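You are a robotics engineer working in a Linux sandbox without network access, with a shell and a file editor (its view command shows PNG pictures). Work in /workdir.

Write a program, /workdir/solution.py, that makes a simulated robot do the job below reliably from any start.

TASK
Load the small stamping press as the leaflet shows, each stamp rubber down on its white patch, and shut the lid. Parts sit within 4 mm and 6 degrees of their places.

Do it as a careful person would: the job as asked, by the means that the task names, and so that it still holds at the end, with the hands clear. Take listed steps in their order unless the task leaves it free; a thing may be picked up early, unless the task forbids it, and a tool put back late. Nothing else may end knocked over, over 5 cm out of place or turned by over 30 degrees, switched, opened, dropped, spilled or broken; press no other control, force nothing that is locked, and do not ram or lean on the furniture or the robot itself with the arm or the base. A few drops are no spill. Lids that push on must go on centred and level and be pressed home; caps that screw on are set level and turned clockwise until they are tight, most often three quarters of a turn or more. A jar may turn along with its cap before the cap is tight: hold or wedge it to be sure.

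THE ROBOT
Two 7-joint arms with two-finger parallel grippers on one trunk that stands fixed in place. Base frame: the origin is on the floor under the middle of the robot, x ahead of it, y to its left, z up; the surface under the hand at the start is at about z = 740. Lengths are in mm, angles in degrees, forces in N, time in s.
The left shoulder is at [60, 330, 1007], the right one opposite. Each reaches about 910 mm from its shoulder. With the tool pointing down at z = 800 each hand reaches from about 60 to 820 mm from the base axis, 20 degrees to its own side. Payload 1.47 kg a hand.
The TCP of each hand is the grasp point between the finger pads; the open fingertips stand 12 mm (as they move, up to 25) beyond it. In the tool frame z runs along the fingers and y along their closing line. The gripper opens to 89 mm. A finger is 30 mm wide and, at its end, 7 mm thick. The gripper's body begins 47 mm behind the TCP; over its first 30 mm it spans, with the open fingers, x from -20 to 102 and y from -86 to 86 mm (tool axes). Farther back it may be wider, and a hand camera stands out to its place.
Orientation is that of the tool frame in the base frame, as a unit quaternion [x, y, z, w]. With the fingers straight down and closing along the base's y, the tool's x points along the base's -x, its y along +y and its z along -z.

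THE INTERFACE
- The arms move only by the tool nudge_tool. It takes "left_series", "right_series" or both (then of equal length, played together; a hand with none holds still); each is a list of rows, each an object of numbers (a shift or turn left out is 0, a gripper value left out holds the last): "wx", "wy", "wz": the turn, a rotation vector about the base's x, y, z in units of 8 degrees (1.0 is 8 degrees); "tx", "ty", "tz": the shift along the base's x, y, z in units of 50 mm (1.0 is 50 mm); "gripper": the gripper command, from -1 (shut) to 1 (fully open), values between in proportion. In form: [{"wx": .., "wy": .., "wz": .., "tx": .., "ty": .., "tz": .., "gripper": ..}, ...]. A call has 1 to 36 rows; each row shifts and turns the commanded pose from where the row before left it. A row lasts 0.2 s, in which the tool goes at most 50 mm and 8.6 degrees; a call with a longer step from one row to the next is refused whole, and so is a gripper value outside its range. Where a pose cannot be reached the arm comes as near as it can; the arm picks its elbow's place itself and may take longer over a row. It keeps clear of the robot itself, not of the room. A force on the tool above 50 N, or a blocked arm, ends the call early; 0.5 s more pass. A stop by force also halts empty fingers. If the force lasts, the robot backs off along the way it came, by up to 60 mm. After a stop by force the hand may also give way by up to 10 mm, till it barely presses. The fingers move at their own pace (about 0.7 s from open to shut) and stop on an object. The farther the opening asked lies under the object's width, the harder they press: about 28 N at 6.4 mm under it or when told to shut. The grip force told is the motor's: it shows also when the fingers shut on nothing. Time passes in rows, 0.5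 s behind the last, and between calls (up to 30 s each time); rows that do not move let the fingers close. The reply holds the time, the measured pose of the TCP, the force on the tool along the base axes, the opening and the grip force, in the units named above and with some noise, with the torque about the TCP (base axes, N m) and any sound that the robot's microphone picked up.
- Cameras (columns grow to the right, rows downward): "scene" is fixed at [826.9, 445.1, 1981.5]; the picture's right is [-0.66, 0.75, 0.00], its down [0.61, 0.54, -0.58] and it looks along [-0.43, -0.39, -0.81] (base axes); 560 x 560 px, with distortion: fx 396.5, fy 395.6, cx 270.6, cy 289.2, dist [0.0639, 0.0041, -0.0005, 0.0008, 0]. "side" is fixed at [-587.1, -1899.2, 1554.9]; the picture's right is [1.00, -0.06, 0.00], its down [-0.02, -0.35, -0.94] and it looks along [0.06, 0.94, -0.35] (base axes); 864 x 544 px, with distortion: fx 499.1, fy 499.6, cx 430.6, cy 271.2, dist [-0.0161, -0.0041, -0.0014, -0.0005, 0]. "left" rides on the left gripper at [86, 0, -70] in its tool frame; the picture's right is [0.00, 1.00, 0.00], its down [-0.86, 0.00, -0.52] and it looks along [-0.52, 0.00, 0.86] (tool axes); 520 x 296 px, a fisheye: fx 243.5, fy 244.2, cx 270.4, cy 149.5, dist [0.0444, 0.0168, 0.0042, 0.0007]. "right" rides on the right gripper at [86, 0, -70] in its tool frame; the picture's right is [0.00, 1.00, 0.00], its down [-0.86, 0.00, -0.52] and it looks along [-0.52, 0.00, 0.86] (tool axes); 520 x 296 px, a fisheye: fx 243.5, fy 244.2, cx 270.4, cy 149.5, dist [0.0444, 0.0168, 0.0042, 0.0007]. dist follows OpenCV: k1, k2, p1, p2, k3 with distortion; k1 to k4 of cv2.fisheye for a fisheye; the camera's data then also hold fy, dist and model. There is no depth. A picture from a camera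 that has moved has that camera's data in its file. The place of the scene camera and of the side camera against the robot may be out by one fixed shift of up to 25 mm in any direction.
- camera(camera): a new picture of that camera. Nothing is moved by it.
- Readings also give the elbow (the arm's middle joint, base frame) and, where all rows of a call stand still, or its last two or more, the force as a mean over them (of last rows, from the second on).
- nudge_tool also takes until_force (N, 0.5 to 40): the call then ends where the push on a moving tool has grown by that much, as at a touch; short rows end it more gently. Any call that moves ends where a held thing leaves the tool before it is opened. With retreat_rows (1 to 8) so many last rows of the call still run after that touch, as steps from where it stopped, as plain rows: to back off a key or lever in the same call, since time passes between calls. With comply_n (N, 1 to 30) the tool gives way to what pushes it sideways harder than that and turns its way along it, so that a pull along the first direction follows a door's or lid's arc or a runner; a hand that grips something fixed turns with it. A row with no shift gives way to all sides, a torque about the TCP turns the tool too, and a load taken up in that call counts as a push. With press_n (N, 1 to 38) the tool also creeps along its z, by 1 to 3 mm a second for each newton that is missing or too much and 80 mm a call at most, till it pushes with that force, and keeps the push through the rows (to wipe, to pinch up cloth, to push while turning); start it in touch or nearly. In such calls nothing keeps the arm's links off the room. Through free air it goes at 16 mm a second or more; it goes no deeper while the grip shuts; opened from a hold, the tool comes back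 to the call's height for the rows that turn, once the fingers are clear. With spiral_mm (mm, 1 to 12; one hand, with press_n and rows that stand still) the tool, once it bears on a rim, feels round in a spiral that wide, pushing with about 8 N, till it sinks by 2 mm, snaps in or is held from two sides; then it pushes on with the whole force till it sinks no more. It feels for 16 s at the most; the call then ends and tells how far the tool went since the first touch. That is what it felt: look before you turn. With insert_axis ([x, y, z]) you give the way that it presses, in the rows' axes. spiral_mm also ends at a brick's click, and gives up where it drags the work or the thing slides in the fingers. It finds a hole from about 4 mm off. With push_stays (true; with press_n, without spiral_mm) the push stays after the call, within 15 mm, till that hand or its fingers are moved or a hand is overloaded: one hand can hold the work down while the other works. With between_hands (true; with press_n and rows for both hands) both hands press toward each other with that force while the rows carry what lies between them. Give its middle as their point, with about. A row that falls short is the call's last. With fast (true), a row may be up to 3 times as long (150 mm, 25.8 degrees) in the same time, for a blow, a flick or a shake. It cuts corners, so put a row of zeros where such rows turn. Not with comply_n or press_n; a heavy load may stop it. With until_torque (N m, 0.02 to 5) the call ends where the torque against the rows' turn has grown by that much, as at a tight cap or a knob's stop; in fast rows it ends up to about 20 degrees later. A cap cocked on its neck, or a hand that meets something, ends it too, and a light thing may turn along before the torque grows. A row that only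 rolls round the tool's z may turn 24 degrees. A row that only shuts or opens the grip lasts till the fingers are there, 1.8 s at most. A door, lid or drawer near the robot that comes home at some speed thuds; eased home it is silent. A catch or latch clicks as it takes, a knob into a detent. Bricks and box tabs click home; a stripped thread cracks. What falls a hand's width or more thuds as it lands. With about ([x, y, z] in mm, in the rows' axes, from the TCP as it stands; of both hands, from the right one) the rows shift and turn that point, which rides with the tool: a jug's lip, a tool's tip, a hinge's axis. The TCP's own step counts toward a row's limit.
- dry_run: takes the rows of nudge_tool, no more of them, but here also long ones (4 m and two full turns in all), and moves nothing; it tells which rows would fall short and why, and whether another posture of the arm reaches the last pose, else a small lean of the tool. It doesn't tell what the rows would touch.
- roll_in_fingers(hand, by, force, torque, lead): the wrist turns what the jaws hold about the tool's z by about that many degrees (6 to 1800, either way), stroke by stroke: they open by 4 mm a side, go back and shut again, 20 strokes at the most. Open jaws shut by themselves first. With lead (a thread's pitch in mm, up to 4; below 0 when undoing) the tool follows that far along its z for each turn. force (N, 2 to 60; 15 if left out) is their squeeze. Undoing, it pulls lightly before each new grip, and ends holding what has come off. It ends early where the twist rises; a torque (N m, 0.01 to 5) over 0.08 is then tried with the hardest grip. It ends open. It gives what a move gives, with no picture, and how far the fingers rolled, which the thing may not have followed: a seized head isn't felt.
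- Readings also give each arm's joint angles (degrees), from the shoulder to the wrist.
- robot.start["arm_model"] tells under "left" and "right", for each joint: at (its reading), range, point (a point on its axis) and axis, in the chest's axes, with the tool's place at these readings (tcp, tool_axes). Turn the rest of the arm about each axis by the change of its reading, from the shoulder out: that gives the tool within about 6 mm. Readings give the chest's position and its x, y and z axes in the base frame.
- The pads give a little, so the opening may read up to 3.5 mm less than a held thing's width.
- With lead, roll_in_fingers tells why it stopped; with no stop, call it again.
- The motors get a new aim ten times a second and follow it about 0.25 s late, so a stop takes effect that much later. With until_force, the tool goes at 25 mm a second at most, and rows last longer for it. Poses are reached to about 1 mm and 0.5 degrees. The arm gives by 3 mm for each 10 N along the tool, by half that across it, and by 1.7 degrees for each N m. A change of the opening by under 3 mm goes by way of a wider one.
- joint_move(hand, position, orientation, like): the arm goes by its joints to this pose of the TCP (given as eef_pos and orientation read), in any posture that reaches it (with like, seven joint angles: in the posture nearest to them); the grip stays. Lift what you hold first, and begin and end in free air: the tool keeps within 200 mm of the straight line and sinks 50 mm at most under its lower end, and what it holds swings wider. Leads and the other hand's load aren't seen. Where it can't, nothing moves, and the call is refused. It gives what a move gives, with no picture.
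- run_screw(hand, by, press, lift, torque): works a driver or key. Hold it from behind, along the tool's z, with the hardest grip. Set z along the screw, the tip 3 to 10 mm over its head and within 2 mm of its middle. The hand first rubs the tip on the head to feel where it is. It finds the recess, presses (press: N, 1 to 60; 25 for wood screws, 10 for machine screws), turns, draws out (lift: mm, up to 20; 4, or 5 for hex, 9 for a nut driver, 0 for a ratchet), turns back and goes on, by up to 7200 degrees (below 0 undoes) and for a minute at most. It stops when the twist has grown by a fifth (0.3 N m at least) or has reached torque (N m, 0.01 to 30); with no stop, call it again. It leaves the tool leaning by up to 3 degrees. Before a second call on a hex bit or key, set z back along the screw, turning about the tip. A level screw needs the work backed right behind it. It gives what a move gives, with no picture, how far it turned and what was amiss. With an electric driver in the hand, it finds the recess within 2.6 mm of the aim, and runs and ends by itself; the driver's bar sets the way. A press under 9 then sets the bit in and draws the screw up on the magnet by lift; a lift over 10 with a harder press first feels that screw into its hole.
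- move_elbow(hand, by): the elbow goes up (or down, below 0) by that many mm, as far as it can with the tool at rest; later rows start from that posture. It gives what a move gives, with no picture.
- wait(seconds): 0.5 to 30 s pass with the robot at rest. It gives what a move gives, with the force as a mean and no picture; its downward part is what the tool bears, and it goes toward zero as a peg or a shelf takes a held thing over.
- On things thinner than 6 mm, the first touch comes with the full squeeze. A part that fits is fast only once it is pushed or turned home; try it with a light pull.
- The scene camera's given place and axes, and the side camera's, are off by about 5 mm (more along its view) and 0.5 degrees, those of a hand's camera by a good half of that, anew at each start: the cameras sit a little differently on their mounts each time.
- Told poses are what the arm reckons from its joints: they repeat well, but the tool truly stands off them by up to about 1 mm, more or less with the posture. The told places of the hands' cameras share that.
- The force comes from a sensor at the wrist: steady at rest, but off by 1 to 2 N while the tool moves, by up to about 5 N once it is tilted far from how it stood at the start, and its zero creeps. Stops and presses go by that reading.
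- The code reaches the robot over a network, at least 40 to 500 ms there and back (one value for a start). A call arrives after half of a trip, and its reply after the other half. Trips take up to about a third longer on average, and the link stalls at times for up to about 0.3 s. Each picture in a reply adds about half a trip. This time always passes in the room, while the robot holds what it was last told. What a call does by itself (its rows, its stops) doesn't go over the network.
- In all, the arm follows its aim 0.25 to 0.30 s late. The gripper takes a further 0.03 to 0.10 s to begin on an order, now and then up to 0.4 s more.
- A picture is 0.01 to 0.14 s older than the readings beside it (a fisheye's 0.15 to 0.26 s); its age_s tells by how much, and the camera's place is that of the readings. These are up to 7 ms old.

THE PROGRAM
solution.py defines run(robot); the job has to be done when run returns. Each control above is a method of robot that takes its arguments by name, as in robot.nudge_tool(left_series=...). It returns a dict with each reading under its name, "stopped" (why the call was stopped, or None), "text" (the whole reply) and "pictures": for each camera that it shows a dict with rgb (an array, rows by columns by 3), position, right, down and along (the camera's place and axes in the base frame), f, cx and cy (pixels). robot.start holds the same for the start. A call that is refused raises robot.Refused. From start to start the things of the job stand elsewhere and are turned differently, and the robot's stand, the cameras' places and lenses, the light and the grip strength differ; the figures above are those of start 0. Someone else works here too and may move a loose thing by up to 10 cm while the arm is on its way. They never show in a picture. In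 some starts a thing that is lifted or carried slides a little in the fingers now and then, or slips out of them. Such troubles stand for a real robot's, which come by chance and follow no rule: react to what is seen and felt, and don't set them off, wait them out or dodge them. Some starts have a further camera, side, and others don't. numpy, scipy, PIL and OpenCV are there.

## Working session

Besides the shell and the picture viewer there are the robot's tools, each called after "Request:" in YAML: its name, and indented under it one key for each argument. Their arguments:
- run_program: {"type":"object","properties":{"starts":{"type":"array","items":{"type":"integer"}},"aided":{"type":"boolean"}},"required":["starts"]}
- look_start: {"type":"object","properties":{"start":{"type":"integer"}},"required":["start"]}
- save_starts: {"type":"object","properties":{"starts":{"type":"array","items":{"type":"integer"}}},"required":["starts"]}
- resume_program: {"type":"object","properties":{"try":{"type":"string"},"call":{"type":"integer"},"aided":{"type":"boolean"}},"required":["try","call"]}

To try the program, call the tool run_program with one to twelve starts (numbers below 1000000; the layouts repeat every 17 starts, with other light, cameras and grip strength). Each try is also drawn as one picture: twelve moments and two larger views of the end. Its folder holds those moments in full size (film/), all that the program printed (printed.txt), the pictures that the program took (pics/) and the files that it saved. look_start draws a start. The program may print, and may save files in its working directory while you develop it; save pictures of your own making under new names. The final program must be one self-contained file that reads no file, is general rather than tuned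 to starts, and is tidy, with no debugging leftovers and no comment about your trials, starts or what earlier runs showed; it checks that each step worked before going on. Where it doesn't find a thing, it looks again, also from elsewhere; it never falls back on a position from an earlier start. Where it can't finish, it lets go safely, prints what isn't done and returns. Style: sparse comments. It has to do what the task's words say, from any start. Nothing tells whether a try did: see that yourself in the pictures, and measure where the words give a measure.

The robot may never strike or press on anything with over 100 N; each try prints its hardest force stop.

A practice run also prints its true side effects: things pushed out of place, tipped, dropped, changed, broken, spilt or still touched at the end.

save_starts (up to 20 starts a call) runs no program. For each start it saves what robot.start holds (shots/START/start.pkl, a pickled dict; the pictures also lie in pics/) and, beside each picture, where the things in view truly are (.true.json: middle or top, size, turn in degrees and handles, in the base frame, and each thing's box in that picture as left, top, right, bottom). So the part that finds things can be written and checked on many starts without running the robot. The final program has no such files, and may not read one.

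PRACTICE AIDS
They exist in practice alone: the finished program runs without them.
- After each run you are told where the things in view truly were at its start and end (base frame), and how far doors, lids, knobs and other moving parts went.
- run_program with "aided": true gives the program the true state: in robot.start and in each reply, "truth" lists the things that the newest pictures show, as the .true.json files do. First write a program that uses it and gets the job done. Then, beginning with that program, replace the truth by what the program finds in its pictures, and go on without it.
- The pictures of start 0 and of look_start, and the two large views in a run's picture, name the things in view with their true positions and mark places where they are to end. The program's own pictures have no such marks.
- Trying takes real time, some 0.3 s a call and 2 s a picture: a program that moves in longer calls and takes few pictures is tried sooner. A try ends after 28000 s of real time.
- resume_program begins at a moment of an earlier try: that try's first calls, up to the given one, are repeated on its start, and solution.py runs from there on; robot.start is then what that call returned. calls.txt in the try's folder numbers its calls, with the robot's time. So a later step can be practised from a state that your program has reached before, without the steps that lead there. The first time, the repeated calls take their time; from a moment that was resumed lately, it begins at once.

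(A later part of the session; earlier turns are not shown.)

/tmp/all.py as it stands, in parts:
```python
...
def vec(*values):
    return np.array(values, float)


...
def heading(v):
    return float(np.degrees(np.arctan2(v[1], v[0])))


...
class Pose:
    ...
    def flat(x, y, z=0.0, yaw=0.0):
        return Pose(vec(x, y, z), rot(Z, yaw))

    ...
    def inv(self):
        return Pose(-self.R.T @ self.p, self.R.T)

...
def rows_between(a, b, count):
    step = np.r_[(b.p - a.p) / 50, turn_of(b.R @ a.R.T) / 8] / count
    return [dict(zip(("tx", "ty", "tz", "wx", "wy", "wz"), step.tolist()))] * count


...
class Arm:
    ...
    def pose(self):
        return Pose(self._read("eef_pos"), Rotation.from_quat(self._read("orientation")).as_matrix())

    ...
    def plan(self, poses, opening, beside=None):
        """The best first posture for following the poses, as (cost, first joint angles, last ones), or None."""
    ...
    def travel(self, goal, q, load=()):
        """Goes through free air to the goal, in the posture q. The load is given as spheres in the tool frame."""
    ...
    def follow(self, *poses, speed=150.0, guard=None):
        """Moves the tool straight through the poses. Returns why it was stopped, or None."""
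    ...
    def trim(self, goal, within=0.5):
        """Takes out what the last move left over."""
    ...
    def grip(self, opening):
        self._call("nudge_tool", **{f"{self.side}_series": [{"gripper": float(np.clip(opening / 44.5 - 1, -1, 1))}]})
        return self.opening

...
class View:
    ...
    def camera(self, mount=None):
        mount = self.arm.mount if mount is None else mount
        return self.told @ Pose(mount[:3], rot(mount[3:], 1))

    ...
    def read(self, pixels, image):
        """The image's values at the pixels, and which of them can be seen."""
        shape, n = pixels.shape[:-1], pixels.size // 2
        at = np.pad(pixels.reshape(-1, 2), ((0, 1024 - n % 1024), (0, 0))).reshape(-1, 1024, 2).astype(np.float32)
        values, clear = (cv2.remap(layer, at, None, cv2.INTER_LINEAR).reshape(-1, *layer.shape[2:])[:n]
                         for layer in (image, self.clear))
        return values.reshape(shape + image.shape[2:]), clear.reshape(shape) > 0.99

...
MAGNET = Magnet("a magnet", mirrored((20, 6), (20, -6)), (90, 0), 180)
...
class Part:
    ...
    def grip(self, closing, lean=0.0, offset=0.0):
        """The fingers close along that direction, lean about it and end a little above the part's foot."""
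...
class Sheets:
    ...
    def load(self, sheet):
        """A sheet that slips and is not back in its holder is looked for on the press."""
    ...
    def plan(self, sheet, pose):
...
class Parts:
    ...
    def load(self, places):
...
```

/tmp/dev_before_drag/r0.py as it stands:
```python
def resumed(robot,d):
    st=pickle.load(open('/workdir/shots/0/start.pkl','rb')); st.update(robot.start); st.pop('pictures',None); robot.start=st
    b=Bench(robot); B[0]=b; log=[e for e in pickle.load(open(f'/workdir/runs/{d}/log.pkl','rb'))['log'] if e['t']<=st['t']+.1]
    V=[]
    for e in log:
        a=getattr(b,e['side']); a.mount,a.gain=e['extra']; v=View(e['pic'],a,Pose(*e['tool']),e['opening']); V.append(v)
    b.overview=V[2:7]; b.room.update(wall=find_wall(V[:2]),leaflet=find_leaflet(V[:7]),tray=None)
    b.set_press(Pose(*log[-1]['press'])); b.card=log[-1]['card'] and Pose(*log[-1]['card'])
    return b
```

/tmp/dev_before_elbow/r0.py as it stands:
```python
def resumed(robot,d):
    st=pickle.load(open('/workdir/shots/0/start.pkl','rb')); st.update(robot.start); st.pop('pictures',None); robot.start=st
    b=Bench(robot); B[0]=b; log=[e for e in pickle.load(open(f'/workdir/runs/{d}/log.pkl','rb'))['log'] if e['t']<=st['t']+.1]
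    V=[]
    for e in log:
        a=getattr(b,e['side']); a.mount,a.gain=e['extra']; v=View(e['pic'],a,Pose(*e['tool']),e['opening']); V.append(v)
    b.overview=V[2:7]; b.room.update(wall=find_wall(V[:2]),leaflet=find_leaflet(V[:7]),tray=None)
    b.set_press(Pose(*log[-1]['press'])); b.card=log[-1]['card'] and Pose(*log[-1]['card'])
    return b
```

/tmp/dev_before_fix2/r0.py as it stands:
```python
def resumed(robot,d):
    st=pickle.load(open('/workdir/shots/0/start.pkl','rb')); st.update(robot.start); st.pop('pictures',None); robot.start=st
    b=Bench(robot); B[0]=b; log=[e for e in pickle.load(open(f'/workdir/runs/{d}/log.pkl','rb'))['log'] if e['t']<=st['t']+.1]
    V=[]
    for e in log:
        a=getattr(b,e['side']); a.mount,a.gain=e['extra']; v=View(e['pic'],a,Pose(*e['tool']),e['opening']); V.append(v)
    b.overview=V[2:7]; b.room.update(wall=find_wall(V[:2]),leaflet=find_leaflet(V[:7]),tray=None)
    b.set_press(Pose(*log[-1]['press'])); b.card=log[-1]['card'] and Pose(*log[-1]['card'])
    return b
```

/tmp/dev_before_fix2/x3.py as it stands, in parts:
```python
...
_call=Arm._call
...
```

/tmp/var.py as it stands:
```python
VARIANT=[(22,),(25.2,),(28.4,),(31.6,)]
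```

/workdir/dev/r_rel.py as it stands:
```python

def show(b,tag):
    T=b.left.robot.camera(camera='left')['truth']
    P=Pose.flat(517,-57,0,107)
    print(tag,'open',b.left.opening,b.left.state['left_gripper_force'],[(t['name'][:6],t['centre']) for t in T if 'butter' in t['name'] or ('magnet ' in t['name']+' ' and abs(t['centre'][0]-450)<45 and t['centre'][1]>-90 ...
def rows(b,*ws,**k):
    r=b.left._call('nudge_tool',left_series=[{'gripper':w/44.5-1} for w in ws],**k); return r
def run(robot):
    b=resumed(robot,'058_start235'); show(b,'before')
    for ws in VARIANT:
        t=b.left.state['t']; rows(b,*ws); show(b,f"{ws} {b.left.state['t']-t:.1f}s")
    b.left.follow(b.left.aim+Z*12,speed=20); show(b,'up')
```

Request:
resume_program:
  try: "058_start235"
  call: 646
  aided: true

```text
start 235: the program ran to its end; ended at 1161 s after 11 calls; force stops 0; side effects: none; picture: runs/063_start235/film.png
truly, at the start (base frame, mm): small stamping press middle [517.0, -57.0, 749.0], turned 106.0 degrees; daisy rubber stamp middle [695.0, 362.0, 752.0], turned 90.0 degrees; butterfly rubber stamp middle [695.0, 298.0, 752.0], turned 90.0 degrees; star rubber stamp middle [697.0, 234.0, 752.0], turned 90.0 degrees; leaf rubber stamp middle [628.0, 370.0, 752.0], turned 90.0 degrees; heart rubber stamp middle [628.0, 322.0, 752.0], turned 90.0 degrees; greeting rubber stamp middle [628.0, 248.0, 752.0], turned 90.0 degrees; teal magnet middle [432.0, 222.0, 744.0], turned 161.0 degrees; teal magnet middle [757.0, 315.0, 744.0], turned -126.0 degrees; teal magnet middle [552.0, 287.0, 752.0], turned -168.0 degrees; teal magnet middle [489.0, 284.0, 752.0], turned 50.0 degrees; lilac card panel middle [578.0, -277.0, 803.0], turned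 -90.0 degrees; magnetic grid sheet middle [578.0, -317.0, 820.0], turned -90.0 degrees; thick foam pad middle [578.0, -357.0, 820.0], turned 90.0 degrees; small press lid middle [464.0, 125.0, 760.0], turned to 178.0 degrees (shut 0.0, open 178.0); sheet holder middle [578.0, -317.0, 756.0], turned -90.0 degrees
truly, at the end (base frame, mm): small stamping press middle [517.0, -57.0, 749.0], turned 106.0 degrees; daisy rubber stamp middle [695.0, 362.0, 752.0], turned 90.0 degrees; butterfly rubber stamp middle [478.0, -59.0, 754.0], turned -89.0 degrees; star rubber stamp middle [526.0, -44.0, 754.0], turned -74.0 degrees; leaf rubber stamp middle [628.0, 370.0, 752.0], turned 90.0 degrees; heart rubber stamp middle [628.0, 322.0, 752.0], turned 90.0 degrees; greeting rubber stamp middle [628.0, 248.0, 752.0], turned 90.0 degrees; teal magnet middle [564.0, 2.0, 753.0], turned -163.0 degrees; teal magnet middle [462.0, -122.0, 753.0], turned -74.0 degrees; teal magnet middle [477.0, -24.0, 753.0], turned -164.0 degrees; teal magnet middle [446.0, -67.0, 753.0], turned 106.0 degrees; lilac card panel middle [540.0, -72.0, 750.0], turned 106.0 degrees; magnetic grid sheet middle [517.0, -60.0, 749.0], turned 106.0 degrees; thick foam pad middle [519.0, -60.0, 746.0], turned 106.0 degrees; small press lid middle [464.0, 125.0, 760.0], turned to 178.0 degrees (shut 0.0, open 178.0); sheet holder middle [578.0, -317.0, 756.0], turned -90.0 degrees
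truly, parts that move: small press lid turns from 0 (shut) to 178 (open) degrees: 178 at the start, 178 to 178 on the way, 178 at the end
before open 26.1 27.3 [('butter', [478.0, -59.0, 754.0]), ('teal m', [478.0, -23.0, 753.0]), ('teal m', [448.0, -67.0, 753.0])]
(22,) 1.7s open 26.1 11.7 [('butter', [478.0, -59.0, 754.0]), ('teal m', [478.0, -23.0, 753.0]), ('teal m', [448.0, -67.0, 753.0])]
(25.2,) 1.7s open 26.1 1.9 [('butter', [478.0, -59.0, 754.0]), ('teal m', [477.0, -24.0, 753.0]), ('teal m', [446.0, -67.0, 753.0])]
(28.4,) 1.7s open 27.9 0.1 [('butter', [478.0, -59.0, 754.0]), ('teal m', [477.0, -24.0, 753.0]), ('teal m', [446.0, -67.0, 753.0])]
(31.6,) 1.1s open 32.1 0.1 [('butter', [478.0, -59.0, 754.0]), ('teal m', [477.0, -24.0, 753.0]), ('teal m', [446.0, -67.0, 753.0])]
up open 32.1 0.1 [('butter', [478.0, -59.0, 754.0]), ('teal m', [477.0, -24.0, 753.0]), ('teal m', [446.0, -67.0, 753.0])]
```

```bash
cd /workdir && sed -i "s/{'gripper':w\/44.5-1} for w in ws/{'gripper':w\/44.5-1,'tz':0.0004} for w in ws/" dev/r_rel.py && echo 'VARIANT=[(20,21,22,23,24,25,26,27,28,29,30)]' > /tmp/var.py; sh mk.sh dev/x3.py dev/r0.py dev/r_rel.py /tmp/var.py
```

```text
(no output)
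```

Request:
resume_program:
  try: "058_start235"
  call: 646
  aided: true

```text
start 235: the program ran to its end; ended at 1160 s after 5 calls; force stops 0; side effects: none; picture: runs/064_start235/film.png
truly, at the start (base frame, mm): small stamping press middle [517.0, -57.0, 749.0], turned 106.0 degrees; daisy rubber stamp middle [695.0, 362.0, 752.0], turned 90.0 degrees; butterfly rubber stamp middle [695.0, 298.0, 752.0], turned 90.0 degrees; star rubber stamp middle [697.0, 234.0, 752.0], turned 90.0 degrees; leaf rubber stamp middle [628.0, 370.0, 752.0], turned 90.0 degrees; heart rubber stamp middle [628.0, 322.0, 752.0], turned 90.0 degrees; greeting rubber stamp middle [628.0, 248.0, 752.0], turned 90.0 degrees; teal magnet middle [432.0, 222.0, 744.0], turned 161.0 degrees; teal magnet middle [757.0, 315.0, 744.0], turned -126.0 degrees; teal magnet middle [552.0, 287.0, 752.0], turned -168.0 degrees; teal magnet middle [489.0, 284.0, 752.0], turned 50.0 degrees; lilac card panel middle [578.0, -277.0, 803.0], turned -90.0 degrees; magnetic grid sheet middle [578.0, -317.0, 820.0], turned -90.0 degrees; thick foam pad middle [578.0, -357.0, 820.0], turned 90.0 degrees; small press lid middle [464.0, 125.0, 760.0], turned to 178.0 degrees (shut 0.0, open 178.0); sheet holder middle [578.0, -317.0, 756.0], turned -90.0 degrees
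truly, at the end (base frame, mm): small stamping press middle [517.0, -57.0, 749.0], turned 106.0 degrees; daisy rubber stamp middle [695.0, 362.0, 752.0], turned 90.0 degrees; butterfly rubber stamp middle [478.0, -59.0, 754.0], turned -89.0 degrees; star rubber stamp middle [526.0, -44.0, 754.0], turned -74.0 degrees; leaf rubber stamp middle [628.0, 370.0, 752.0], turned 90.0 degrees; heart rubber stamp middle [628.0, 322.0, 752.0], turned 90.0 degrees; greeting rubber stamp middle [628.0, 248.0, 752.0], turned 90.0 degrees; teal magnet middle [564.0, 2.0, 753.0], turned -163.0 degrees; teal magnet middle [462.0, -122.0, 753.0], turned -74.0 degrees; teal magnet middle [477.0, -24.0, 753.0], turned -164.0 degrees; teal magnet middle [445.0, -68.0, 753.0], turned 106.0 degrees; lilac card panel middle [540.0, -72.0, 750.0], turned 106.0 degrees; magnetic grid sheet middle [517.0, -60.0, 749.0], turned 106.0 degrees; thick foam pad middle [519.0, -60.0, 746.0], turned 106.0 degrees; small press lid middle [464.0, 125.0, 760.0], turned to 178.0 degrees (shut 0.0, open 178.0); sheet holder middle [578.0, -317.0, 756.0], turned -90.0 degrees
truly, parts that move: small press lid turns from 0 (shut) to 178 (open) degrees: 178 at the start, 178 to 178 on the way, 178 at the end
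before open 26.1 27.3 [('butter', [478.0, -59.0, 754.0]), ('teal m', [478.0, -23.0, 753.0]), ('teal m', [448.0, -67.0, 753.0])]
(20, 21, 22, 23, 24, 25, 26, 27, 28, 29, 30) 4.5s open 29.7 0.1 [('butter', [478.0, -59.0, 754.0]), ('teal m', [477.0, -24.0, 753.0]), ('teal m', [445.0, -68.0, 753.0])]
up open 29.7 0.1 [('butter', [478.0, -59.0, 754.0]), ('teal m', [477.0, -24.0, 753.0]), ('teal m', [445.0, -68.0, 753.0])]
```

```bash
cd /workdir && sed -i "s/,'tz':0.0004//" dev/r_rel.py && echo 'VARIANT=[(35,)]' > /tmp/var.py; sh mk.sh dev/x3.py dev/r0.py dev/r_rel.py /tmp/var.py
```

```text
(no output)
```

Request:
resume_program:
  try: "058_start235"
  call: 646
  aided: true

```text
start 235: the program ran to its end; ended at 1157 s after 5 calls; force stops 0; side effects: none; picture: runs/065_start235/film.png
truly, at the start (base frame, mm): small stamping press middle [517.0, -57.0, 749.0], turned 106.0 degrees; daisy rubber stamp middle [695.0, 362.0, 752.0], turned 90.0 degrees; butterfly rubber stamp middle [695.0, 298.0, 752.0], turned 90.0 degrees; star rubber stamp middle [697.0, 234.0, 752.0], turned 90.0 degrees; leaf rubber stamp middle [628.0, 370.0, 752.0], turned 90.0 degrees; heart rubber stamp middle [628.0, 322.0, 752.0], turned 90.0 degrees; greeting rubber stamp middle [628.0, 248.0, 752.0], turned 90.0 degrees; teal magnet middle [432.0, 222.0, 744.0], turned 161.0 degrees; teal magnet middle [757.0, 315.0, 744.0], turned -126.0 degrees; teal magnet middle [552.0, 287.0, 752.0], turned -168.0 degrees; teal magnet middle [489.0, 284.0, 752.0], turned 50.0 degrees; lilac card panel middle [578.0, -277.0, 803.0], turned -90.0 degrees; magnetic grid sheet middle [578.0, -317.0, 820.0], turned -90.0 degrees; thick foam pad middle [578.0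, -357.0, 820.0], turned 90.0 degrees; small press lid middle [464.0, 125.0, 760.0], turned to 178.0 degrees (shut 0.0, open 178.0); sheet holder middle [578.0, -317.0, 756.0], turned -90.0 degrees
truly, at the end (base frame, mm): small stamping press middle [517.0, -57.0, 749.0], turned 106.0 degrees; daisy rubber stamp middle [695.0, 362.0, 752.0], turned 90.0 degrees; butterfly rubber stamp middle [478.0, -59.0, 754.0], turned -89.0 degrees; star rubber stamp middle [526.0, -44.0, 754.0], turned -74.0 degrees; leaf rubber stamp middle [628.0, 370.0, 752.0], turned 90.0 degrees; heart rubber stamp middle [628.0, 322.0, 752.0], turned 90.0 degrees; greeting rubber stamp middle [628.0, 248.0, 752.0], turned 90.0 degrees; teal magnet middle [565.0, 2.0, 753.0], turned -163.0 degrees; teal magnet middle [463.0, -122.0, 753.0], turned -74.0 degrees; teal magnet middle [478.0, -23.0, 753.0], turned -164.0 degrees; teal magnet middle [445.0, -67.0, 753.0], turned 106.0 degrees; lilac card panel middle [540.0, -72.0, 750.0], turned 106.0 degrees; magnetic grid sheet middle [518.0, -59.0, 749.0], turned 106.0 degrees; thick foam pad middle [519.0, -60.0, 746.0], turned 106.0 degrees; small press lid middle [464.0, 125.0, 760.0], turned to 178.0 degrees (shut 0.0, open 178.0); sheet holder middle [578.0, -317.0, 756.0], turned -90.0 degrees
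truly, parts that move: small press lid turns from 0 (shut) to 178 (open) degrees: 178 at the start, 178 to 178 on the way, 178 at the end
before open 26.1 27.3 [('butter', [478.0, -59.0, 754.0]), ('teal m', [478.0, -23.0, 753.0]), ('teal m', [448.0, -67.0, 753.0])]
(35,) 1.9s open 34.8 0.1 [('butter', [478.0, -59.0, 754.0]), ('teal m', [478.0, -23.0, 753.0]), ('teal m', [445.0, -67.0, 753.0])]
up open 34.8 0.1 [('butter', [478.0, -59.0, 754.0]), ('teal m', [478.0, -23.0, 753.0]), ('teal m', [445.0, -67.0, 753.0])]
```

```bash
cd /workdir && sed -n 1,75p dev/p2c.py; cat > /tmp/tr.py <<'E'
exec(open('/workdir/dev/h.py').read())
D=pickle.load(open('/workdir/runs/059_start246/log.pkl','rb'))
last={}
for e in D['log']:
    if not (400<e['t']<1130) or not e['truth']: continue
    pr=[t for t in e['truth'] if 'stamping press' in t['name']]
    if not pr: continue
    P=Pose.flat(*pr[0]['centre'][:2],0,e['press'] and heading(e['press'][1][:,0]))@Pose.flat(-3.5,0)
    o=[]
    for t in e['truth']:
        if 'size' in t and ('teal m' in t['name'] or 'lilac' in t['name'] or 'grid' in t['name']):
            p=P.inv@vec(*t['centre'])
            if abs(p[0])<80 and abs(p[1])<100: o.append(f"{t['name'][0]}({p[0]:.1f},{p[1]:.1f})")
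    s=' '.join(sorted(o)); err=P.inv@e['press'][0]
    print(f"{e['t']:.0f} {e['side'][0]} {e['tag'][:8]} press err {err[0]:.1f},{err[1]:.1f} card {e['card'][0][:2].round(1)}",s if s!=last.get(0) else ''); last[0]=s
E
python3 /tmp/tr.py | awk 'NF>9' | cut -c1-200 | head -50
```

```text
# ---------------------------------------------------------------- finding the stamps and magnets

def ellipse(x, y, a, b, turn=0.0):
    t = np.arange(0, 360, 10)
    return np.c_[a * cos(t), b * sin(t)] @ rot(Z, turn)[:2, :2].T + (x, y)


def bar(x0, y0, x1, y1, width):
    side = unit((y0 - y1, x1 - x0)) * width / 2
    return np.array([(x0, y0) + side, (x1, y1) + side, (x1, y1) - side, (x0, y0) - side])


def mirrored(*points):
    return np.array(list(points) + [(-x, y) for x, y in reversed(points) if x], float)


def paint(shapes, half, fine):
    """Fills polygons given in mm into a mask laid out like plane((0, 0), half, 1 / fine)."""
    mask = np.zeros([int(2 * h * fine) + 1 for h in half[::-1]], np.uint8)
    for shape in shapes:
        cv2.fillPoly(mask, [np.int32((shape + half) * fine * 16)], 1, shift=4)
    return mask


def contour_edges(mask, half, fine, height, spacing):
    edges = []
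    for contour in cv2.findContours(mask, cv2.RETR_LIST, cv2.CHAIN_APPROX_NONE)[0]:
        points = np.c_[contour[:, 0] / fine - half, np.full(len(contour), height)]
        ahead, behind = np.roll(points, -fine // 2, 0) - points, points - np.roll(points, fine // 2, 0)
        for i in range(0, len(points), int(spacing * fine)):
            if len(points) > 2 * fine and unit(ahead[i]) @ unit(behind[i]) > 0.85:
                along = unit(ahead[i] + behind[i])
                edges.append((points[i], along, np.cross(Z, along)))
    return np.array(edges)


class Kind:
    """A small part. Its frame is in its middle, with its top at z = 4 and its picture upright along y."""
    least_match, least_fit, rolls, tip_gap = 0.55, 0.55, (0,), 2.0

    def __init__(self, name, shape, grips, symmetry):
        self.name, self.shape, self.grips, self.symmetry = name, np.asarray(shape, float), grips, symmetry
        self.half = (int(np.linalg.norm(self.shape, axis=1).max()) + 5,) * 2

    def spot(self, view, near, radius, step):
        """Matches the part's top in a level cut through `near`. Returns (score, pose) pairs, best first."""
        n, size = int(self.half[0] / step), int(radius / step)
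        values, seen = view.sample(plane(near, ((n + size) * step,) * 2, step, near[2] + 4), self.features(view))
        values = values.reshape(*seen.shape, -1)
        if not seen.any():
            return []
        values = np.where(seen[..., None], values - values[seen].mean(0), 0).astype(np.float32)
        squares, yaws, scores = (values ** 2).sum(2), np.arange(0, self.symmetry, 7.5), []
        for yaw in yaws:
            turn = cv2.getRotationMatrix2D((8 * self.half[0],) * 2, -yaw, 1 / (8 * step))
            turn[:, 2] += n - 8 * self.half[0]
            layers = cv2.warpAffine(self.template(step), turn, (2 * n + 1,) * 2)
            weight = layers[..., -1] / layers[..., -1].sum()
            pattern = layers[..., :-1] - np.tensordot(weight, layers[..., :-1], 2)
            mean = cv2.filter2D(values, -1, weight).reshape(values.shape)
            spread = cv2.filter2D(squares, -1, weight) - (mean ** 2).sum(2)
            power = np.tensordot(weight, pattern ** 2, 2).sum()
            match = cv2.matchTemplate(values, pattern * weight[..., None], cv2.TM_CCORR)
            scores.append(match / np.sqrt(power * (np.maximum(spread[n:-n, n:-n], 0) + 0.04 * power)))
        best, which = np.max(scores, 0), np.argmax(scores, 0)
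        peaks = np.argwhere((best > self.least_match) & (best == ndimage.maximum_filter(best, int(11 / step) | 1)))
        found = [(float(best[r, c]), Pose.flat(*(near + vec(c - size, r - size, 0) * step), yaws[which[r, c]]))
                 for r, c in peaks if seen[r + n, c + n]]
        return sorted(found, key=lambda f: -f[0])

    def like(self, pose, other):
        """The pose that looks the same as `pose` and is turned least from `other`."""
        turn = wrap(other.yaw - pose.yaw)
414 l fill press err -1.0,-0.6 card [-17.8 -17.7] l(-17.7,-17.9) m(-1.0,-0.2) t(-46.5,69.5)
422 l close_vi press err -0.3,-0.8 card [-17.8 -17.7] l(-17.7,-17.9) m(-1.0,-0.2) t(-46.4,69.6)
431 l pick press err -0.5,-0.8 card [-17.8 -17.7] l(-17.7,-17.8) m(-1.0,-0.2) t(-46.3,69.6)
460 l fill press err -0.6,-0.3 card [-17.8 -17.7] l(-16.8,-18.3) m(-1.0,-0.2) t(-44.2,69.6)
463 l close_vi press err 1.0,-0.6 card [-17.8 -17.7] l(-16.7,-18.4) m(-1.0,-0.2) t(-44.4,69.5)
489 l shift press err 1.0,-0.6 card [-17.8 -17.7] l(-16.7,-18.4) m(-1.0,-0.2) t(-44.4,69.5) t(13.0,68.0)
504 l fill press err 1.2,1.0 card [-17.8 -17.7] l(-16.3,-17.4) m(-0.6,0.7) t(-44.4,69.5) t(12.5,69.3)
510 l close_vi press err 1.1,1.0 card [-17.8 -17.7] l(-16.3,-17.4) m(-0.6,0.7) t(-44.3,69.6) t(12.6,69.3)
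518 l close_vi press err 1.0,-0.8 card [-17.8 -17.7] l(-16.4,-17.4) m(-0.6,0.7) t(-44.2,69.6) t(12.7,69.3)
543 l shift press err 1.0,-0.8 card [-17.8 -17.7] l(-16.4,-17.4) m(-0.6,0.7) t(-44.2,69.6) t(12.7,69.3) t(45.8,26.0)
558 l fill press err 0.9,0.5 card [-17.8 -17.7] l(-16.4,-17.4) m(0.4,0.3) t(-44.2,69.6) t(12.7,69.3) t(46.6,27.8)
561 l close_vi press err 0.9,0.5 card [-17.8 -17.7] l(-16.4,-17.4) m(0.4,0.3) t(-44.0,69.7) t(12.8,69.3) t(46.7,27.7)
569 l close_vi press err 0.9,0.6 card [-17.8 -17.7] l(-16.4,-17.3) m(0.4,0.3) t(-44.0,69.8) t(12.9,69.3) t(46.7,27.6)
599 l shift press err 0.9,0.6 card [-17.8 -17.7] l(-16.4,-17.3) m(0.4,0.3) t(-44.0,69.8) t(12.9,69.3) t(46.7,-62.3) t(46.7,27.6)
614 l fill press err 1.5,0.3 card [-17.8 -17.7] l(-16.4,-17.4) m(0.4,0.3) t(-43.3,69.2) t(14.0,69.8) t(46.6,27.8) t(48.3,-63.9)
620 l close_vi press err 1.9,0.3 card [-17.8 -17.7] l(-16.3,-17.4) m(0.4,0.3) t(-43.3,69.2) t(14.0,69.8) t(46.6,27.8) t(48.3,-63.9)
629 l look_ove press err 0.3,1.0 card [-17.8 -17.7] l(-16.3,-17.4) m(0.4,0.3) t(-43.4,69.1) t(13.9,69.8) t(46.6,27.9) t(48.4,-63.8)Traceback (most recent call last):
  File "/tmp/tr.py", line 15, in <module>
    print(f"{e['t']:.0f} {e['side'][0]} {e['tag'][:8]} press err {err[0]:.1f},{err[1]:.1f} card {e['card'][0][:2].round(1)}",s if s!=last.get(0) else ''); last[0]=s
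                                                                                                 ~~~~~~~~~^^^
TypeError: 'NoneType' object is not subscriptable
```

```bash
cd /workdir && cat > dev/r_rel.py <<'E'

def show(b,tag):
    T=b.left.robot.camera(camera='scene')['truth']; P=b.press
    f=lambda t: '%s(%.0f,%.0f,%.0f t%.0f)'%(t['name'][0],*(P.inv@vec(*t['centre'])),t['tilt'])
    print(tag,b.left.opening,b.press.R.T@b.left.force,' '.join(f(t) for t in T if 'size' in t and np.abs(P.inv@vec(*t['centre']))[:2].max()<90 and 'press' not in t['name'] and 'foam' not in t['name'] and 'star' not in t['name']))
def run(robot):
    b=resumed(robot,'058_start235'); a=b.left; b.right.parked=True; show(b,'before')
    a.follow(a.aim+Z*3,speed=20); a.grip(31); show(b,'rel')
    a.follow(a.aim+Z*40,speed=40); show(b,'up')
    part=Part(MAGNET,b.press@Pose.flat(12,69.5,753,0))
    for c in (0,180):
        g=part.grip(c); take=part.pose@g.tool; plan=a.plan([take+Z*40,take],49)
        if plan: break
    a.grip(49); a.travel(take+Z*40,plan[1]); a.follow(take+Z*10,speed=40); a.trim(take+Z*10); a.follow(take,speed=10,guard=3)
    show(b,'down'); a.grip(0); show(b,'held')
    for d in (Y,Y,Y,Y,-Y,-Y,-Y,-Y,X,X,X,-X,-X,-X):
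        a.follow(a.aim+b.press.R@d,speed=3); a._call('wait',seconds=0.5); show(b,f'{b.press.inv@a.pose.p}')
    for i in range(10):
        a.follow(a.aim+Z*1,speed=3); a._call('wait',seconds=0.5); show(b,f'{b.press.inv@a.pose.p}')
E
sh mk.sh dev/x3.py dev/r0.py dev/r_rel.py
```

```text
(no output)
```

Request:
resume_program:
  try: "058_start235"
  call: 646
  aided: true

```text
start 235: the program ran to its end; ended at 1232 s after 90 calls; force stops 0; side effects: wp magnet3 is still touched; picture: runs/066_start235/film.png
truly, at the start (base frame, mm): small stamping press middle [517.0, -57.0, 749.0], turned 106.0 degrees; daisy rubber stamp middle [695.0, 362.0, 752.0], turned 90.0 degrees; butterfly rubber stamp middle [695.0, 298.0, 752.0], turned 90.0 degrees; star rubber stamp middle [697.0, 234.0, 752.0], turned 90.0 degrees; leaf rubber stamp middle [628.0, 370.0, 752.0], turned 90.0 degrees; heart rubber stamp middle [628.0, 322.0, 752.0], turned 90.0 degrees; greeting rubber stamp middle [628.0, 248.0, 752.0], turned 90.0 degrees; teal magnet middle [432.0, 222.0, 744.0], turned 161.0 degrees; teal magnet middle [757.0, 315.0, 744.0], turned -126.0 degrees; teal magnet middle [552.0, 287.0, 752.0], turned -168.0 degrees; teal magnet middle [489.0, 284.0, 752.0], turned 50.0 degrees; lilac card panel middle [578.0, -277.0, 803.0], turned -90.0 degrees; magnetic grid sheet middle [578.0, -317.0, 820.0], turned -90.0 degrees; thick foam pad middle [578.0, -357.0, 820.0], turned 90.0 degrees; small press lid middle [464.0, 125.0, 760.0], turned to 178.0 degrees (shut 0.0, open 178.0); sheet holder middle [578.0, -317.0, 756.0], turned -90.0 degrees
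truly, at the end (base frame, mm): small stamping press middle [517.0, -57.0, 749.0], turned 106.0 degrees; daisy rubber stamp middle [695.0, 362.0, 752.0], turned 90.0 degrees; butterfly rubber stamp middle [478.0, -59.0, 754.0], turned -89.0 degrees; star rubber stamp middle [526.0, -44.0, 754.0], turned -74.0 degrees; leaf rubber stamp middle [628.0, 370.0, 752.0], turned 90.0 degrees; heart rubber stamp middle [628.0, 322.0, 752.0], turned 90.0 degrees; greeting rubber stamp middle [628.0, 248.0, 752.0], turned 90.0 degrees; teal magnet middle [565.0, 2.0, 753.0], turned -163.0 degrees; teal magnet middle [464.0, -122.0, 753.0], turned -74.0 degrees; teal magnet middle [478.0, -24.0, 753.0], turned -164.0 degrees; teal magnet middle [448.0, -69.0, 763.0], turned 106.0 degrees; lilac card panel middle [540.0, -72.0, 750.0], turned 106.0 degrees; magnetic grid sheet middle [518.0, -60.0, 749.0], turned 106.0 degrees; thick foam pad middle [519.0, -60.0, 746.0], turned 106.0 degrees; small press lid middle [464.0, 125.0, 760.0], turned to 178.0 degrees (shut 0.0, open 178.0); sheet holder middle [578.0, -317.0, 756.0], turned -90.0 degrees
truly, parts that move: small press lid turns from 0 (shut) to 178 (open) degrees: 178 at the start, 178 to 178 on the way, 178 at the end
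13,38,754 t180) t(47,-63,753 t0) t(-44,69,753 t0) t(47,28,753 t0) t(13,69,753 t0) l(-17,-18,750 t0) m(1,-0,749 t0)
[ 13.   69.  776.3] 39.9 [-0.8  0.8  0.4] b(13,38,754 t180) t(47,-63,753 t0) t(-44,69,753 t0) t(47,28,753 t0) t(14,69,753 t0) l(-17,-18,750 t0) m(1,-0,749 t0)
[ 14.   69.  776.4] 39.9 [-0.9  1.   0.8] b(13,38,754 t180) t(47,-63,753 t0) t(-44,69,753 t0) t(47,28,753 t0) t(15,68,753 t0) l(-17,-18,750 t0) m(1,-0,749 t0)
[ 14.   69.  776.4] 39.9 [-0.9  1.   0.7] b(13,38,754 t180) t(47,-63,753 t0) t(-44,69,753 t0) t(47,28,753 t0) t(15,68,753 t0) l(-17,-18,750 t0) m(1,-0,749 t0)
[ 13.   69.3 776.3] 39.9 [-0.7  0.1  0.5] b(13,38,754 t180) t(47,-63,753 t0) t(-44,69,753 t0) t(47,28,753 t0) t(14,69,753 t0) l(-17,-18,750 t0) m(1,-0,749 t0)
[ 12.3  69.3 776.2] 39.9 [-0.5  0.4  0.7] b(13,38,754 t180) t(47,-63,753 t0) t(-44,69,753 t0) t(47,28,753 t0) t(13,69,753 t0) l(-17,-18,750 t0) m(1,-0,749 t0)
[ 11.   69.4 777.3] 39.9 [-0.5  0.5  0.6] b(13,38,754 t180) t(47,-63,753 t0) t(-44,69,753 t0) t(47,28,753 t0) t(12,69,754 t0) l(-17,-18,750 t0) m(1,-0,749 t0)
[ 11.1  69.5 778.3] 39.9 [-0.3  0.4  0.5] b(13,38,754 t180) t(47,-63,753 t0) t(-44,69,753 t0) t(47,28,753 t0) t(12,69,755 t0) l(-17,-18,750 t0) m(1,-0,749 t0)
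[ 11.1  69.6 779. ] 39.9 [-0.5  0.5  0.5] b(13,38,754 t180) t(47,-63,753 t0) t(-44,69,753 t0) t(47,28,753 t0) t(12,69,756 t0) l(-17,-18,750 t0) m(1,-0,749 t0)
[ 11.1  69.4 780.1] 39.9 [-0.5  0.3  0.5] b(13,38,754 t180) t(47,-63,753 t0) t(-44,69,753 t0) t(47,28,753 t0) t(12,69,757 t0) l(-17,-18,750 t0) m(1,-0,749 t0)
[ 11.3  69.5 781. ] 39.9 [-0.6  0.2  0.4] b(13,38,754 t180) t(47,-63,753 t0) t(-44,69,753 t0) t(47,28,753 t0) t(12,69,758 t0) l(-17,-18,750 t0) m(1,-0,749 t0)
[ 11.1  69.4 782.1] 39.9 [-0.4  0.1  0.4] b(13,38,754 t180) t(47,-63,753 t0) t(-44,69,753 t0) t(47,28,753 t0) t(12,69,759 t0) l(-17,-18,750 t0) m(1,-0,749 t0)
[ 11.3  69.5 782.9] 39.9 [-0.7  0.2  0.3] b(13,38,754 t180) t(47,-63,753 t0) t(-44,69,753 t0) t(47,28,753 t0) t(12,69,760 t0) l(-17,-18,750 t0) m(1,-0,749 t0)
[ 11.3  69.6 783.9] 39.9 [-0.3  0.3  0.4] b(13,38,754 t180) t(47,-63,753 t0) t(-44,69,753 t0) t(47,28,753 t0) t(12,69,761 t0) l(-17,-18,750 t0) m(1,-0,749 t0)
[ 11.2  69.4 784.7] 39.9 [-0.7  0.5  0.7] b(13,38,754 t180) t(47,-63,753 t0) t(-44,69,753 t0) t(47,28,753 t0) t(12,69,762 t0) l(-17,-18,750 t0) m(1,-0,749 t0)
[ 11.4  69.7 785.9] 39.9 [-0.6  0.4  0.6] b(13,38,754 t180) t(47,-63,753 t0) t(-44,69,753 t0) t(47,28,753 t0) t(12,69,763 t0) l(-17,-18,750 t0) m(1,-0,749 t0)
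```

```bash
cd /workdir && head -16 runs/066_start235/printed.txt | cut -c1-200; sed -n 75,211p dev/p2c.py | grep -n "class \|tip_gap\|^[A-Z]* = " 
```

```text
before 26.1 [-0.5  0.4  1.1] b(13,38,754 t180) t(47,-63,753 t0) t(-43,70,753 t0) t(48,28,753 t0) t(14,69,753 t0) l(-17,-18,750 t0) m(2,-1,749 t0)
rel 30.9 [-0.3  0.3  0.4] b(14,37,754 t180) t(47,-63,753 t0) t(-43,70,753 t0) t(48,28,753 t0) t(14,69,753 t0) l(-17,-18,750 t0) m(2,-1,749 t0)
up 30.9 [-0.5  0.1  0.5] b(14,37,754 t180) t(47,-63,753 t0) t(-43,70,753 t0) t(48,28,753 t0) t(14,69,753 t0) l(-17,-18,750 t0) m(2,-1,749 t0)
down 48.9 [-0.7  0.8  0.9] b(14,37,754 t180) t(47,-63,753 t0) t(-43,70,753 t0) t(48,28,753 t0) t(14,69,753 t0) l(-17,-18,750 t0) m(2,-1,749 t0)
held 39.9 [-0.4  0.4  0.7] b(13,38,754 t180) t(47,-63,753 t0) t(-44,69,753 t0) t(47,28,753 t0) t(12,69,753 t0) l(-17,-18,750 t0) m(1,-0,749 t0)
[ 11.2  70.3 776.2] 39.9 [-0.5  0.4  0.7] b(13,38,754 t180) t(47,-63,753 t0) t(-44,69,753 t0) t(47,28,753 t0) t(12,70,753 t0) l(-17,-18,750 t0) m(1,-0,749 t0)
[ 11.6  71.2 776.3] 39.9 [-0.6  0.3  0.7] b(13,38,754 t180) t(47,-63,753 t0) t(-44,69,753 t0) t(47,28,753 t0) t(12,71,753 t0) l(-17,-18,750 t0) m(1,-0,749 t0)
[ 11.8  72.4 776.2] 39.9 [-0.6  0.4  0.7] b(13,38,754 t180) t(47,-63,753 t0) t(-44,69,753 t0) t(47,28,753 t0) t(13,72,753 t0) l(-17,-18,750 t0) m(1,-0,749 t0)
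[ 12.   73.2 776.2] 39.9 [-0.7  0.5  0.6] b(13,38,754 t180) t(47,-63,753 t0) t(-44,69,753 t0) t(47,28,753 t0) t(12,73,753 t0) l(-17,-18,750 t0) m(1,-0,749 t0)
[ 11.8  72.1 776.4] 39.9 [-0.7  0.6  0.6] b(13,38,754 t180) t(47,-63,753 t0) t(-44,69,753 t0) t(47,28,753 t0) t(13,72,753 t0) l(-17,-18,750 t0) m(1,-0,749 t0)
[ 11.6  71.2 776.4] 39.9 [-0.5  0.4  0.7] b(13,38,754 t180) t(47,-63,753 t0) t(-44,69,753 t0) t(47,28,753 t0) t(12,71,753 t0) l(-17,-18,750 t0) m(1,-0,749 t0)
[ 11.2  70.3 776.4] 39.9 [-0.4  0.4  0.5] b(13,38,754 t180) t(47,-63,753 t0) t(-44,69,753 t0) t(47,28,753 t0) t(12,70,753 t0) l(-17,-18,750 t0) m(1,-0,749 t0)
[ 11.4  69.3 776.4] 39.9 [-0.7  0.4  0.6] b(13,38,754 t180) t(47,-63,753 t0) t(-44,69,753 t0) t(47,28,753 t0) t(12,69,753 t0) l(-17,-18,750 t0) m(1,-0,749 t0)
[ 12.1  69.1 776.3] 39.9 [-0.6  0.4  0.6] b(13,38,754 t180) t(47,-63,753 t0) t(-44,69,753 t0) t(47,28,753 t0) t(13,69,753 t0) l(-17,-18,750 t0) m(1,-0,749 t0)
[ 13.   69.  776.3] 39.9 [-0.8  0.8  0.4] b(13,38,754 t180) t(47,-63,753 t0) t(-44,69,753 t0) t(47,28,753 t0) t(14,69,753 t0) l(-17,-18,750 t0) m(1,-0,749 t0)
[ 14.   69.  776.4] 39.9 [-0.9  1.   0.8] b(13,38,754 t180) t(47,-63,753 t0) t(-44,69,753 t0) t(47,28,753 t0) t(15,68,753 t0) l(-17,-18,750 t0) m(1,-0,749 t0)
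9:class Stamp(Kind):
39:class Magnet(Kind):
40:    least_match, rolls, tip_gap = 0.5, (0, 90, -90), 3.0
100:STAR = Stamp("star", star_shape(16), range(18, 180, 36), 72, (110, 55, 140), [star_shape(14.1, 6.3)])
101:BUTTERFLY = Stamp("butterfly", mirrored((16.9, 13), (17, 2), (11, -13)), (90,), 360, (55, 90, 165),
103:DAISY = Stamp("daisy", ellipse(0, 0, 20, 20), range(0, 180, 30), 45, (195, 120, 35),
106:GREETING = Stamp("greeting", mirrored((33, 9), (33, -9)), (90,), 360, (35, 35, 35), thank_you())
107:LEAF = Stamp("leaf", mirrored((0, 20), (7, 12), (10, 0), (7, -12), (0, -20)), (14, 166), 180, (55, 115, 55),
109:HEART = Stamp("heart", mirrored((8, 12.5), (13, 6.3), (10.7, -2.8), (0, -12.5)), (90,), 360, (185, 45, 75),
111:MAGNET = Magnet("a magnet", mirrored((20, 6), (20, -6)), (90, 0), 180)
```

```bash
cd /workdir && awk '$2>1060 && $2<1080' runs/059_start246/calls.txt; awk '$1>1054 && $1<1080' runs/059_start246/trace.txt | cut -c1-700
```

```text
711 1060.8 s nudge_tool
712 1061.6 s nudge_tool
713 1062.5 s nudge_tool
714 1063.3 s nudge_tool
715 1065.0 s nudge_tool
716 1068.8 s nudge_tool
717 1069.9 s nudge_tool
718 1071.5 s nudge_tool
719 1072.6 s nudge_tool
720 1073.7 s nudge_tool
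721 1075.1 s nudge_tool
722 1078.3 s nudge_tool
1059 track False 0.98 0.77 -0.06  l o48.7
1059 refit a magnet 0.97 0.92 0.02  l o48.7
1069 down -0.49 40 49.0 2.0  l o48.7
1072 held  l o40.0 |butter hand[34.3  0.9 22.5] y75 t180
1073 lost stopped in row 3 (left hand): the force on the too  l o40.0 |daisy  [-40.6  24.  754. ] y-178 t180 |butter [ 11.3  34.8 754. ] y166 t180 |star r [ 15.8 -14.2 754. ] y-179 t180 |leaf r [-51.8 -35.6 754. ] y-159 t180 |heart  [-16.8 -35.8 754. ] y-179 t180 |teal m [ 47.5 -63.4 753. ] y91 t0 |teal m [ 14.7  69.4 754. ] y-180 t0 |teal m [-45.  73. 753.] y0 t0 |teal m [ 45.7  28.3 753. ] y-90 t0
1078 miss a magnet slipped from the fingers 
```

```bash
cd /workdir && cat > dev/r_rel.py <<'E'

def show(b,tag):
    T=b.left.robot.camera(camera='scene')['truth']; P=b.press
    f=lambda t: '%s(%.0f,%.0f,%.0f t%.0f)'%(t['name'][0],*(P.inv@vec(*t['centre'])),t['tilt'])
    print(tag,b.left.opening,b.press.R.T@b.left.force,b.left.state['left_torque'],' '.join(f(t) for t in T if 'size' in t and np.abs(P.inv@vec(*t['centre']))[:2].max()<90 and t['name'][0] in 'btlm' and 'leaf' not in t['name']))
def run(robot):
    b=resumed(robot,'059_start246'); a=b.left; b.right.parked=True; show(b,f'{b.press.inv@a.pose.p} {(b.press.inv@a.pose).yaw:.1f}')
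    a.grip(0); show(b,'held')
    for i in range(3):
        r=a.follow(a.aim+Z*3,speed=20,guard=15); show(b,f'{b.press.inv@a.pose.p} {r}')
E
sh mk.sh dev/x3.py dev/r0.py dev/r_rel.py
```

```text
(no output)
```

Request:
resume_program:
  try: "059_start246"
  call: 717
  aided: true

```text
start 246: the program ran to its end; ended at 1076 s after 9 calls; force stops 0; side effects: wp magnet1 is still touched; picture: runs/067_start246/film.png
truly, at the start (base frame, mm): small stamping press middle [524.0, -30.0, 749.0], turned 114.0 degrees; daisy rubber stamp middle [695.0, 362.0, 752.0], turned 90.0 degrees; butterfly rubber stamp middle [695.0, 298.0, 752.0], turned 90.0 degrees; star rubber stamp middle [696.0, 234.0, 752.0], turned 90.0 degrees; leaf rubber stamp middle [628.0, 370.0, 752.0], turned 90.0 degrees; heart rubber stamp middle [627.0, 322.0, 752.0], turned 90.0 degrees; greeting rubber stamp middle [628.0, 248.0, 752.0], turned 90.0 degrees; teal magnet middle [761.0, 440.0, 744.0], turned 138.0 degrees; teal magnet middle [723.0, 46.0, 744.0], turned -56.0 degrees; teal magnet middle [721.0, 110.0, 744.0], turned 83.0 degrees; teal magnet middle [678.0, 143.0, 744.0], turned 109.0 degrees; lilac card panel middle [578.0, -309.0, 803.0], turned -95.0 degrees; magnetic grid sheet middle [574.0, -349.0, 820.0], turned -95.0 degrees; thick foam pad middle [570.0, -389.0, 820.0], turned 85.0 degrees; small press lid middle [446.0, 143.0, 760.0], turned to 178.0 degrees (shut 0.0, open 178.0); stamp board middle [610.0, 300.0, 744.0], turned -90.0 degrees
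truly, at the end (base frame, mm): small stamping press middle [525.0, -30.0, 749.0], turned 114.0 degrees; daisy rubber stamp middle [520.0, -79.0, 754.0], turned -64.0 degrees; butterfly rubber stamp middle [489.0, -36.0, 754.0], turned -80.0 degrees; star rubber stamp middle [533.0, -14.0, 754.0], turned -65.0 degrees; leaf rubber stamp middle [580.0, -65.0, 754.0], turned -45.0 degrees; heart rubber stamp middle [565.0, -34.0, 754.0], turned -65.0 degrees; greeting rubber stamp middle [602.0, -15.0, 754.0], turned -65.0 degrees; teal magnet middle [566.0, 36.0, 753.0], turned -156.0 degrees; teal magnet middle [456.0, -49.0, 763.0], turned -66.0 degrees; teal magnet middle [480.0, -103.0, 753.0], turned 114.0 degrees; teal magnet middle [483.0, -2.0, 753.0], turned 24.0 degrees; lilac card panel middle [549.0, -42.0, 750.0], turned 114.0 degrees; magnetic grid sheet middle [527.0, -33.0, 749.0], turned 114.0 degrees; thick foam pad middle [525.0, -33.0, 746.0], turned 114.0 degrees; small press lid middle [447.0, 143.0, 760.0], turned to 178.0 degrees (shut 0.0, open 178.0); cut-out holder middle [520.0, -5.0, 529.0], turned -90.0 degrees
truly, parts that move: small press lid turns from 0 (shut) to 178 (open) degrees: 178 at the start, 178 to 178 on the way, 178 at the end
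[ 15.2  71.  776.5] -90.6 48.7 [-0.1  0.4 -0.2] [0.03, -0.02, 0.0] b(13,37,754 t180) t(49,-63,753 t0) t(15,71,753 t0) t(-42,70,753 t0) t(48,29,753 t0) l(-16,-17,750 t0) m(2,1,749 t0) t(2,1,746 t0)
held 40.0 [0.1 0.5 0.2] [-0.01, -0.07, 0.01] b(14,35,754 t180) t(47,-64,753 t0) t(15,71,753 t0) t(-44,71,753 t0) t(47,27,753 t0) l(-17,-17,750 t0) m(1,-0,749 t0) t(2,1,746 t0)
[ 15.   70.5 779.3] None 40.0 [-0.   0.9 -0.2] [0.04, -0.1, 0.01] b(14,35,754 t180) t(47,-64,753 t0) t(15,71,757 t0) t(-44,71,753 t0) t(47,27,753 t0) l(-17,-17,750 t0) m(1,-0,749 t0) t(2,1,746 t0)
[ 15.3  70.6 782.3] None 40.0 [ 0.1  0.6 -0.1] [0.03, -0.08, 0.0] b(14,35,754 t180) t(47,-64,753 t0) t(15,71,760 t0) t(-44,71,753 t0) t(47,27,753 t0) l(-17,-17,750 t0) m(1,-0,749 t0) t(2,1,746 t0)
[ 15.4  70.4 785.5] None 40.0 [ 0.2  0.4 -0.2] [-0.02, -0.04, 0.0] b(14,35,754 t180) t(47,-64,753 t0) t(15,71,763 t0) t(-44,71,753 t0) t(47,27,753 t0) l(-17,-17,750 t0) m(1,-0,749 t0) t(2,1,746 t0)
```

```bash
cd /workdir && python3 - <<'E'
s=open('/workdir/dev/r_rel.py').read()
s=s[:s.index("    a.grip(0); show")]+'''    for i in range(1):
        r=a._call('nudge_tool',left_series=rows_between(a.aim,a.aim+Z*8,3),until_force=15); show(b,f'{b.press.inv@a.pose.p}'); print(r['text'][:900])
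'''
open('/workdir/dev/r_rel.py','w').write(s)
E
sh mk.sh dev/x3.py dev/r0.py dev/r_rel.py; grep -n "STOP\|NOTE" runs/059_start246/trace.txt | head
```

```text
(no output)
```

Request:
resume_program:
  try: "059_start246"
  call: 718
  aided: true

```text
start 246: the program ran to its end; ended at 1074 s after 3 calls; force stops 0; side effects: wp magnet1 is still touched; picture: runs/068_start246/film.png
truly, at the start (base frame, mm): small stamping press middle [524.0, -30.0, 749.0], turned 114.0 degrees; daisy rubber stamp middle [695.0, 362.0, 752.0], turned 90.0 degrees; butterfly rubber stamp middle [695.0, 298.0, 752.0], turned 90.0 degrees; star rubber stamp middle [696.0, 234.0, 752.0], turned 90.0 degrees; leaf rubber stamp middle [628.0, 370.0, 752.0], turned 90.0 degrees; heart rubber stamp middle [627.0, 322.0, 752.0], turned 90.0 degrees; greeting rubber stamp middle [628.0, 248.0, 752.0], turned 90.0 degrees; teal magnet middle [761.0, 440.0, 744.0], turned 138.0 degrees; teal magnet middle [723.0, 46.0, 744.0], turned -56.0 degrees; teal magnet middle [721.0, 110.0, 744.0], turned 83.0 degrees; teal magnet middle [678.0, 143.0, 744.0], turned 109.0 degrees; lilac card panel middle [578.0, -309.0, 803.0], turned -95.0 degrees; magnetic grid sheet middle [574.0, -349.0, 820.0], turned -95.0 degrees; thick foam pad middle [570.0, -389.0, 820.0], turned 85.0 degrees; small press lid middle [446.0, 143.0, 760.0], turned to 178.0 degrees (shut 0.0, open 178.0); stamp board middle [610.0, 300.0, 744.0], turned -90.0 degrees
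truly, at the end (base frame, mm): small stamping press middle [524.0, -30.0, 749.0], turned 114.0 degrees; daisy rubber stamp middle [519.0, -80.0, 754.0], turned -64.0 degrees; butterfly rubber stamp middle [488.0, -38.0, 754.0], turned -80.0 degrees; star rubber stamp middle [532.0, -14.0, 754.0], turned -65.0 degrees; leaf rubber stamp middle [579.0, -67.0, 754.0], turned -45.0 degrees; heart rubber stamp middle [564.0, -35.0, 754.0], turned -65.0 degrees; greeting rubber stamp middle [601.0, -16.0, 754.0], turned -65.0 degrees; teal magnet middle [564.0, 37.0, 753.0], turned -156.0 degrees; teal magnet middle [456.0, -49.0, 761.0], turned -66.0 degrees; teal magnet middle [480.0, -101.0, 753.0], turned 114.0 degrees; teal magnet middle [481.0, -1.0, 753.0], turned 24.0 degrees; lilac card panel middle [549.0, -42.0, 750.0], turned 114.0 degrees; magnetic grid sheet middle [525.0, -33.0, 749.0], turned 114.0 degrees; small press lid middle [446.0, 143.0, 760.0], turned to 178.0 degrees (shut 0.0, open 178.0); cut-out holder middle [520.0, -5.0, 529.0], turned -90.0 degrees; sheet holder middle [574.0, -349.0, 756.0], turned -95.0 degrees
truly, parts that move: small press lid turns from 0 (shut) to 178 (open) degrees: 178 at the start, 178 to 178 on the way, 178 at the end
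[ 15.2  70.6 776.5] -90.6 40.0 [-0.4  0.6  0.1] [0.01, -0.04, 0.0] b(14,36,754 t180) t(49,-63,753 t0) t(15,71,753 t0) t(-42,70,753 t0) t(48,29,753 t0) l(-15,-16,750 t0) m(2,1,749 t0)
[ 15.4  70.6 783.9] 40.0 [ 0.1  0.8 -0.2] [0.02, -0.1, 0.0] b(12,37,754 t180) t(49,-63,753 t0) t(15,71,761 t0) t(-42,70,753 t0) t(49,28,753 t0) l(-17,-17,750 t0) m(2,1,749 t0)
t: 1073.7
left_eef_pos: [456.2, -49.0, 783.9]
left_orientation: [0.978, 0.206, 0.0, 0.0]
left_ft_force: [-0.8, -0.2, -0.2]
left_torque: [0.02, -0.1, 0.0]
left_opening: 40.0
left_gripper_force: 26.7
left_joint angles: [43.8, 29.1, -0.1, 109.7, 0.1, 41.1, 67.5]
left_elbow: [196.0, 199.9, 1237.0]
right_eef_pos: [260.0, -389.8, 1080.2]
right_orientation: [1.0, -0.001, 0.001, 0.0]
right_ft_force: [0.2, -0.5, 0.1]
right_torque: [0.14, 0.06, -0.01]
right_opening: 88.7
right_gripper_force: 0.1
right_joint angles: [-15.6, -53.3, -0.6, 139.0, -0.4, 94.2, -15.9]
right_elbow: [-135.8, -276.1, 1224.0]
left joints allow a turn about the tool's z of: [280.0, -140.0]
chest position: [0.1, 0.1, 1007.0]
chest axes: [[1.0, 0.0, 0.0], [0.0, 1.0, 0.0], [0.0, 0.0, 1.0]]
```

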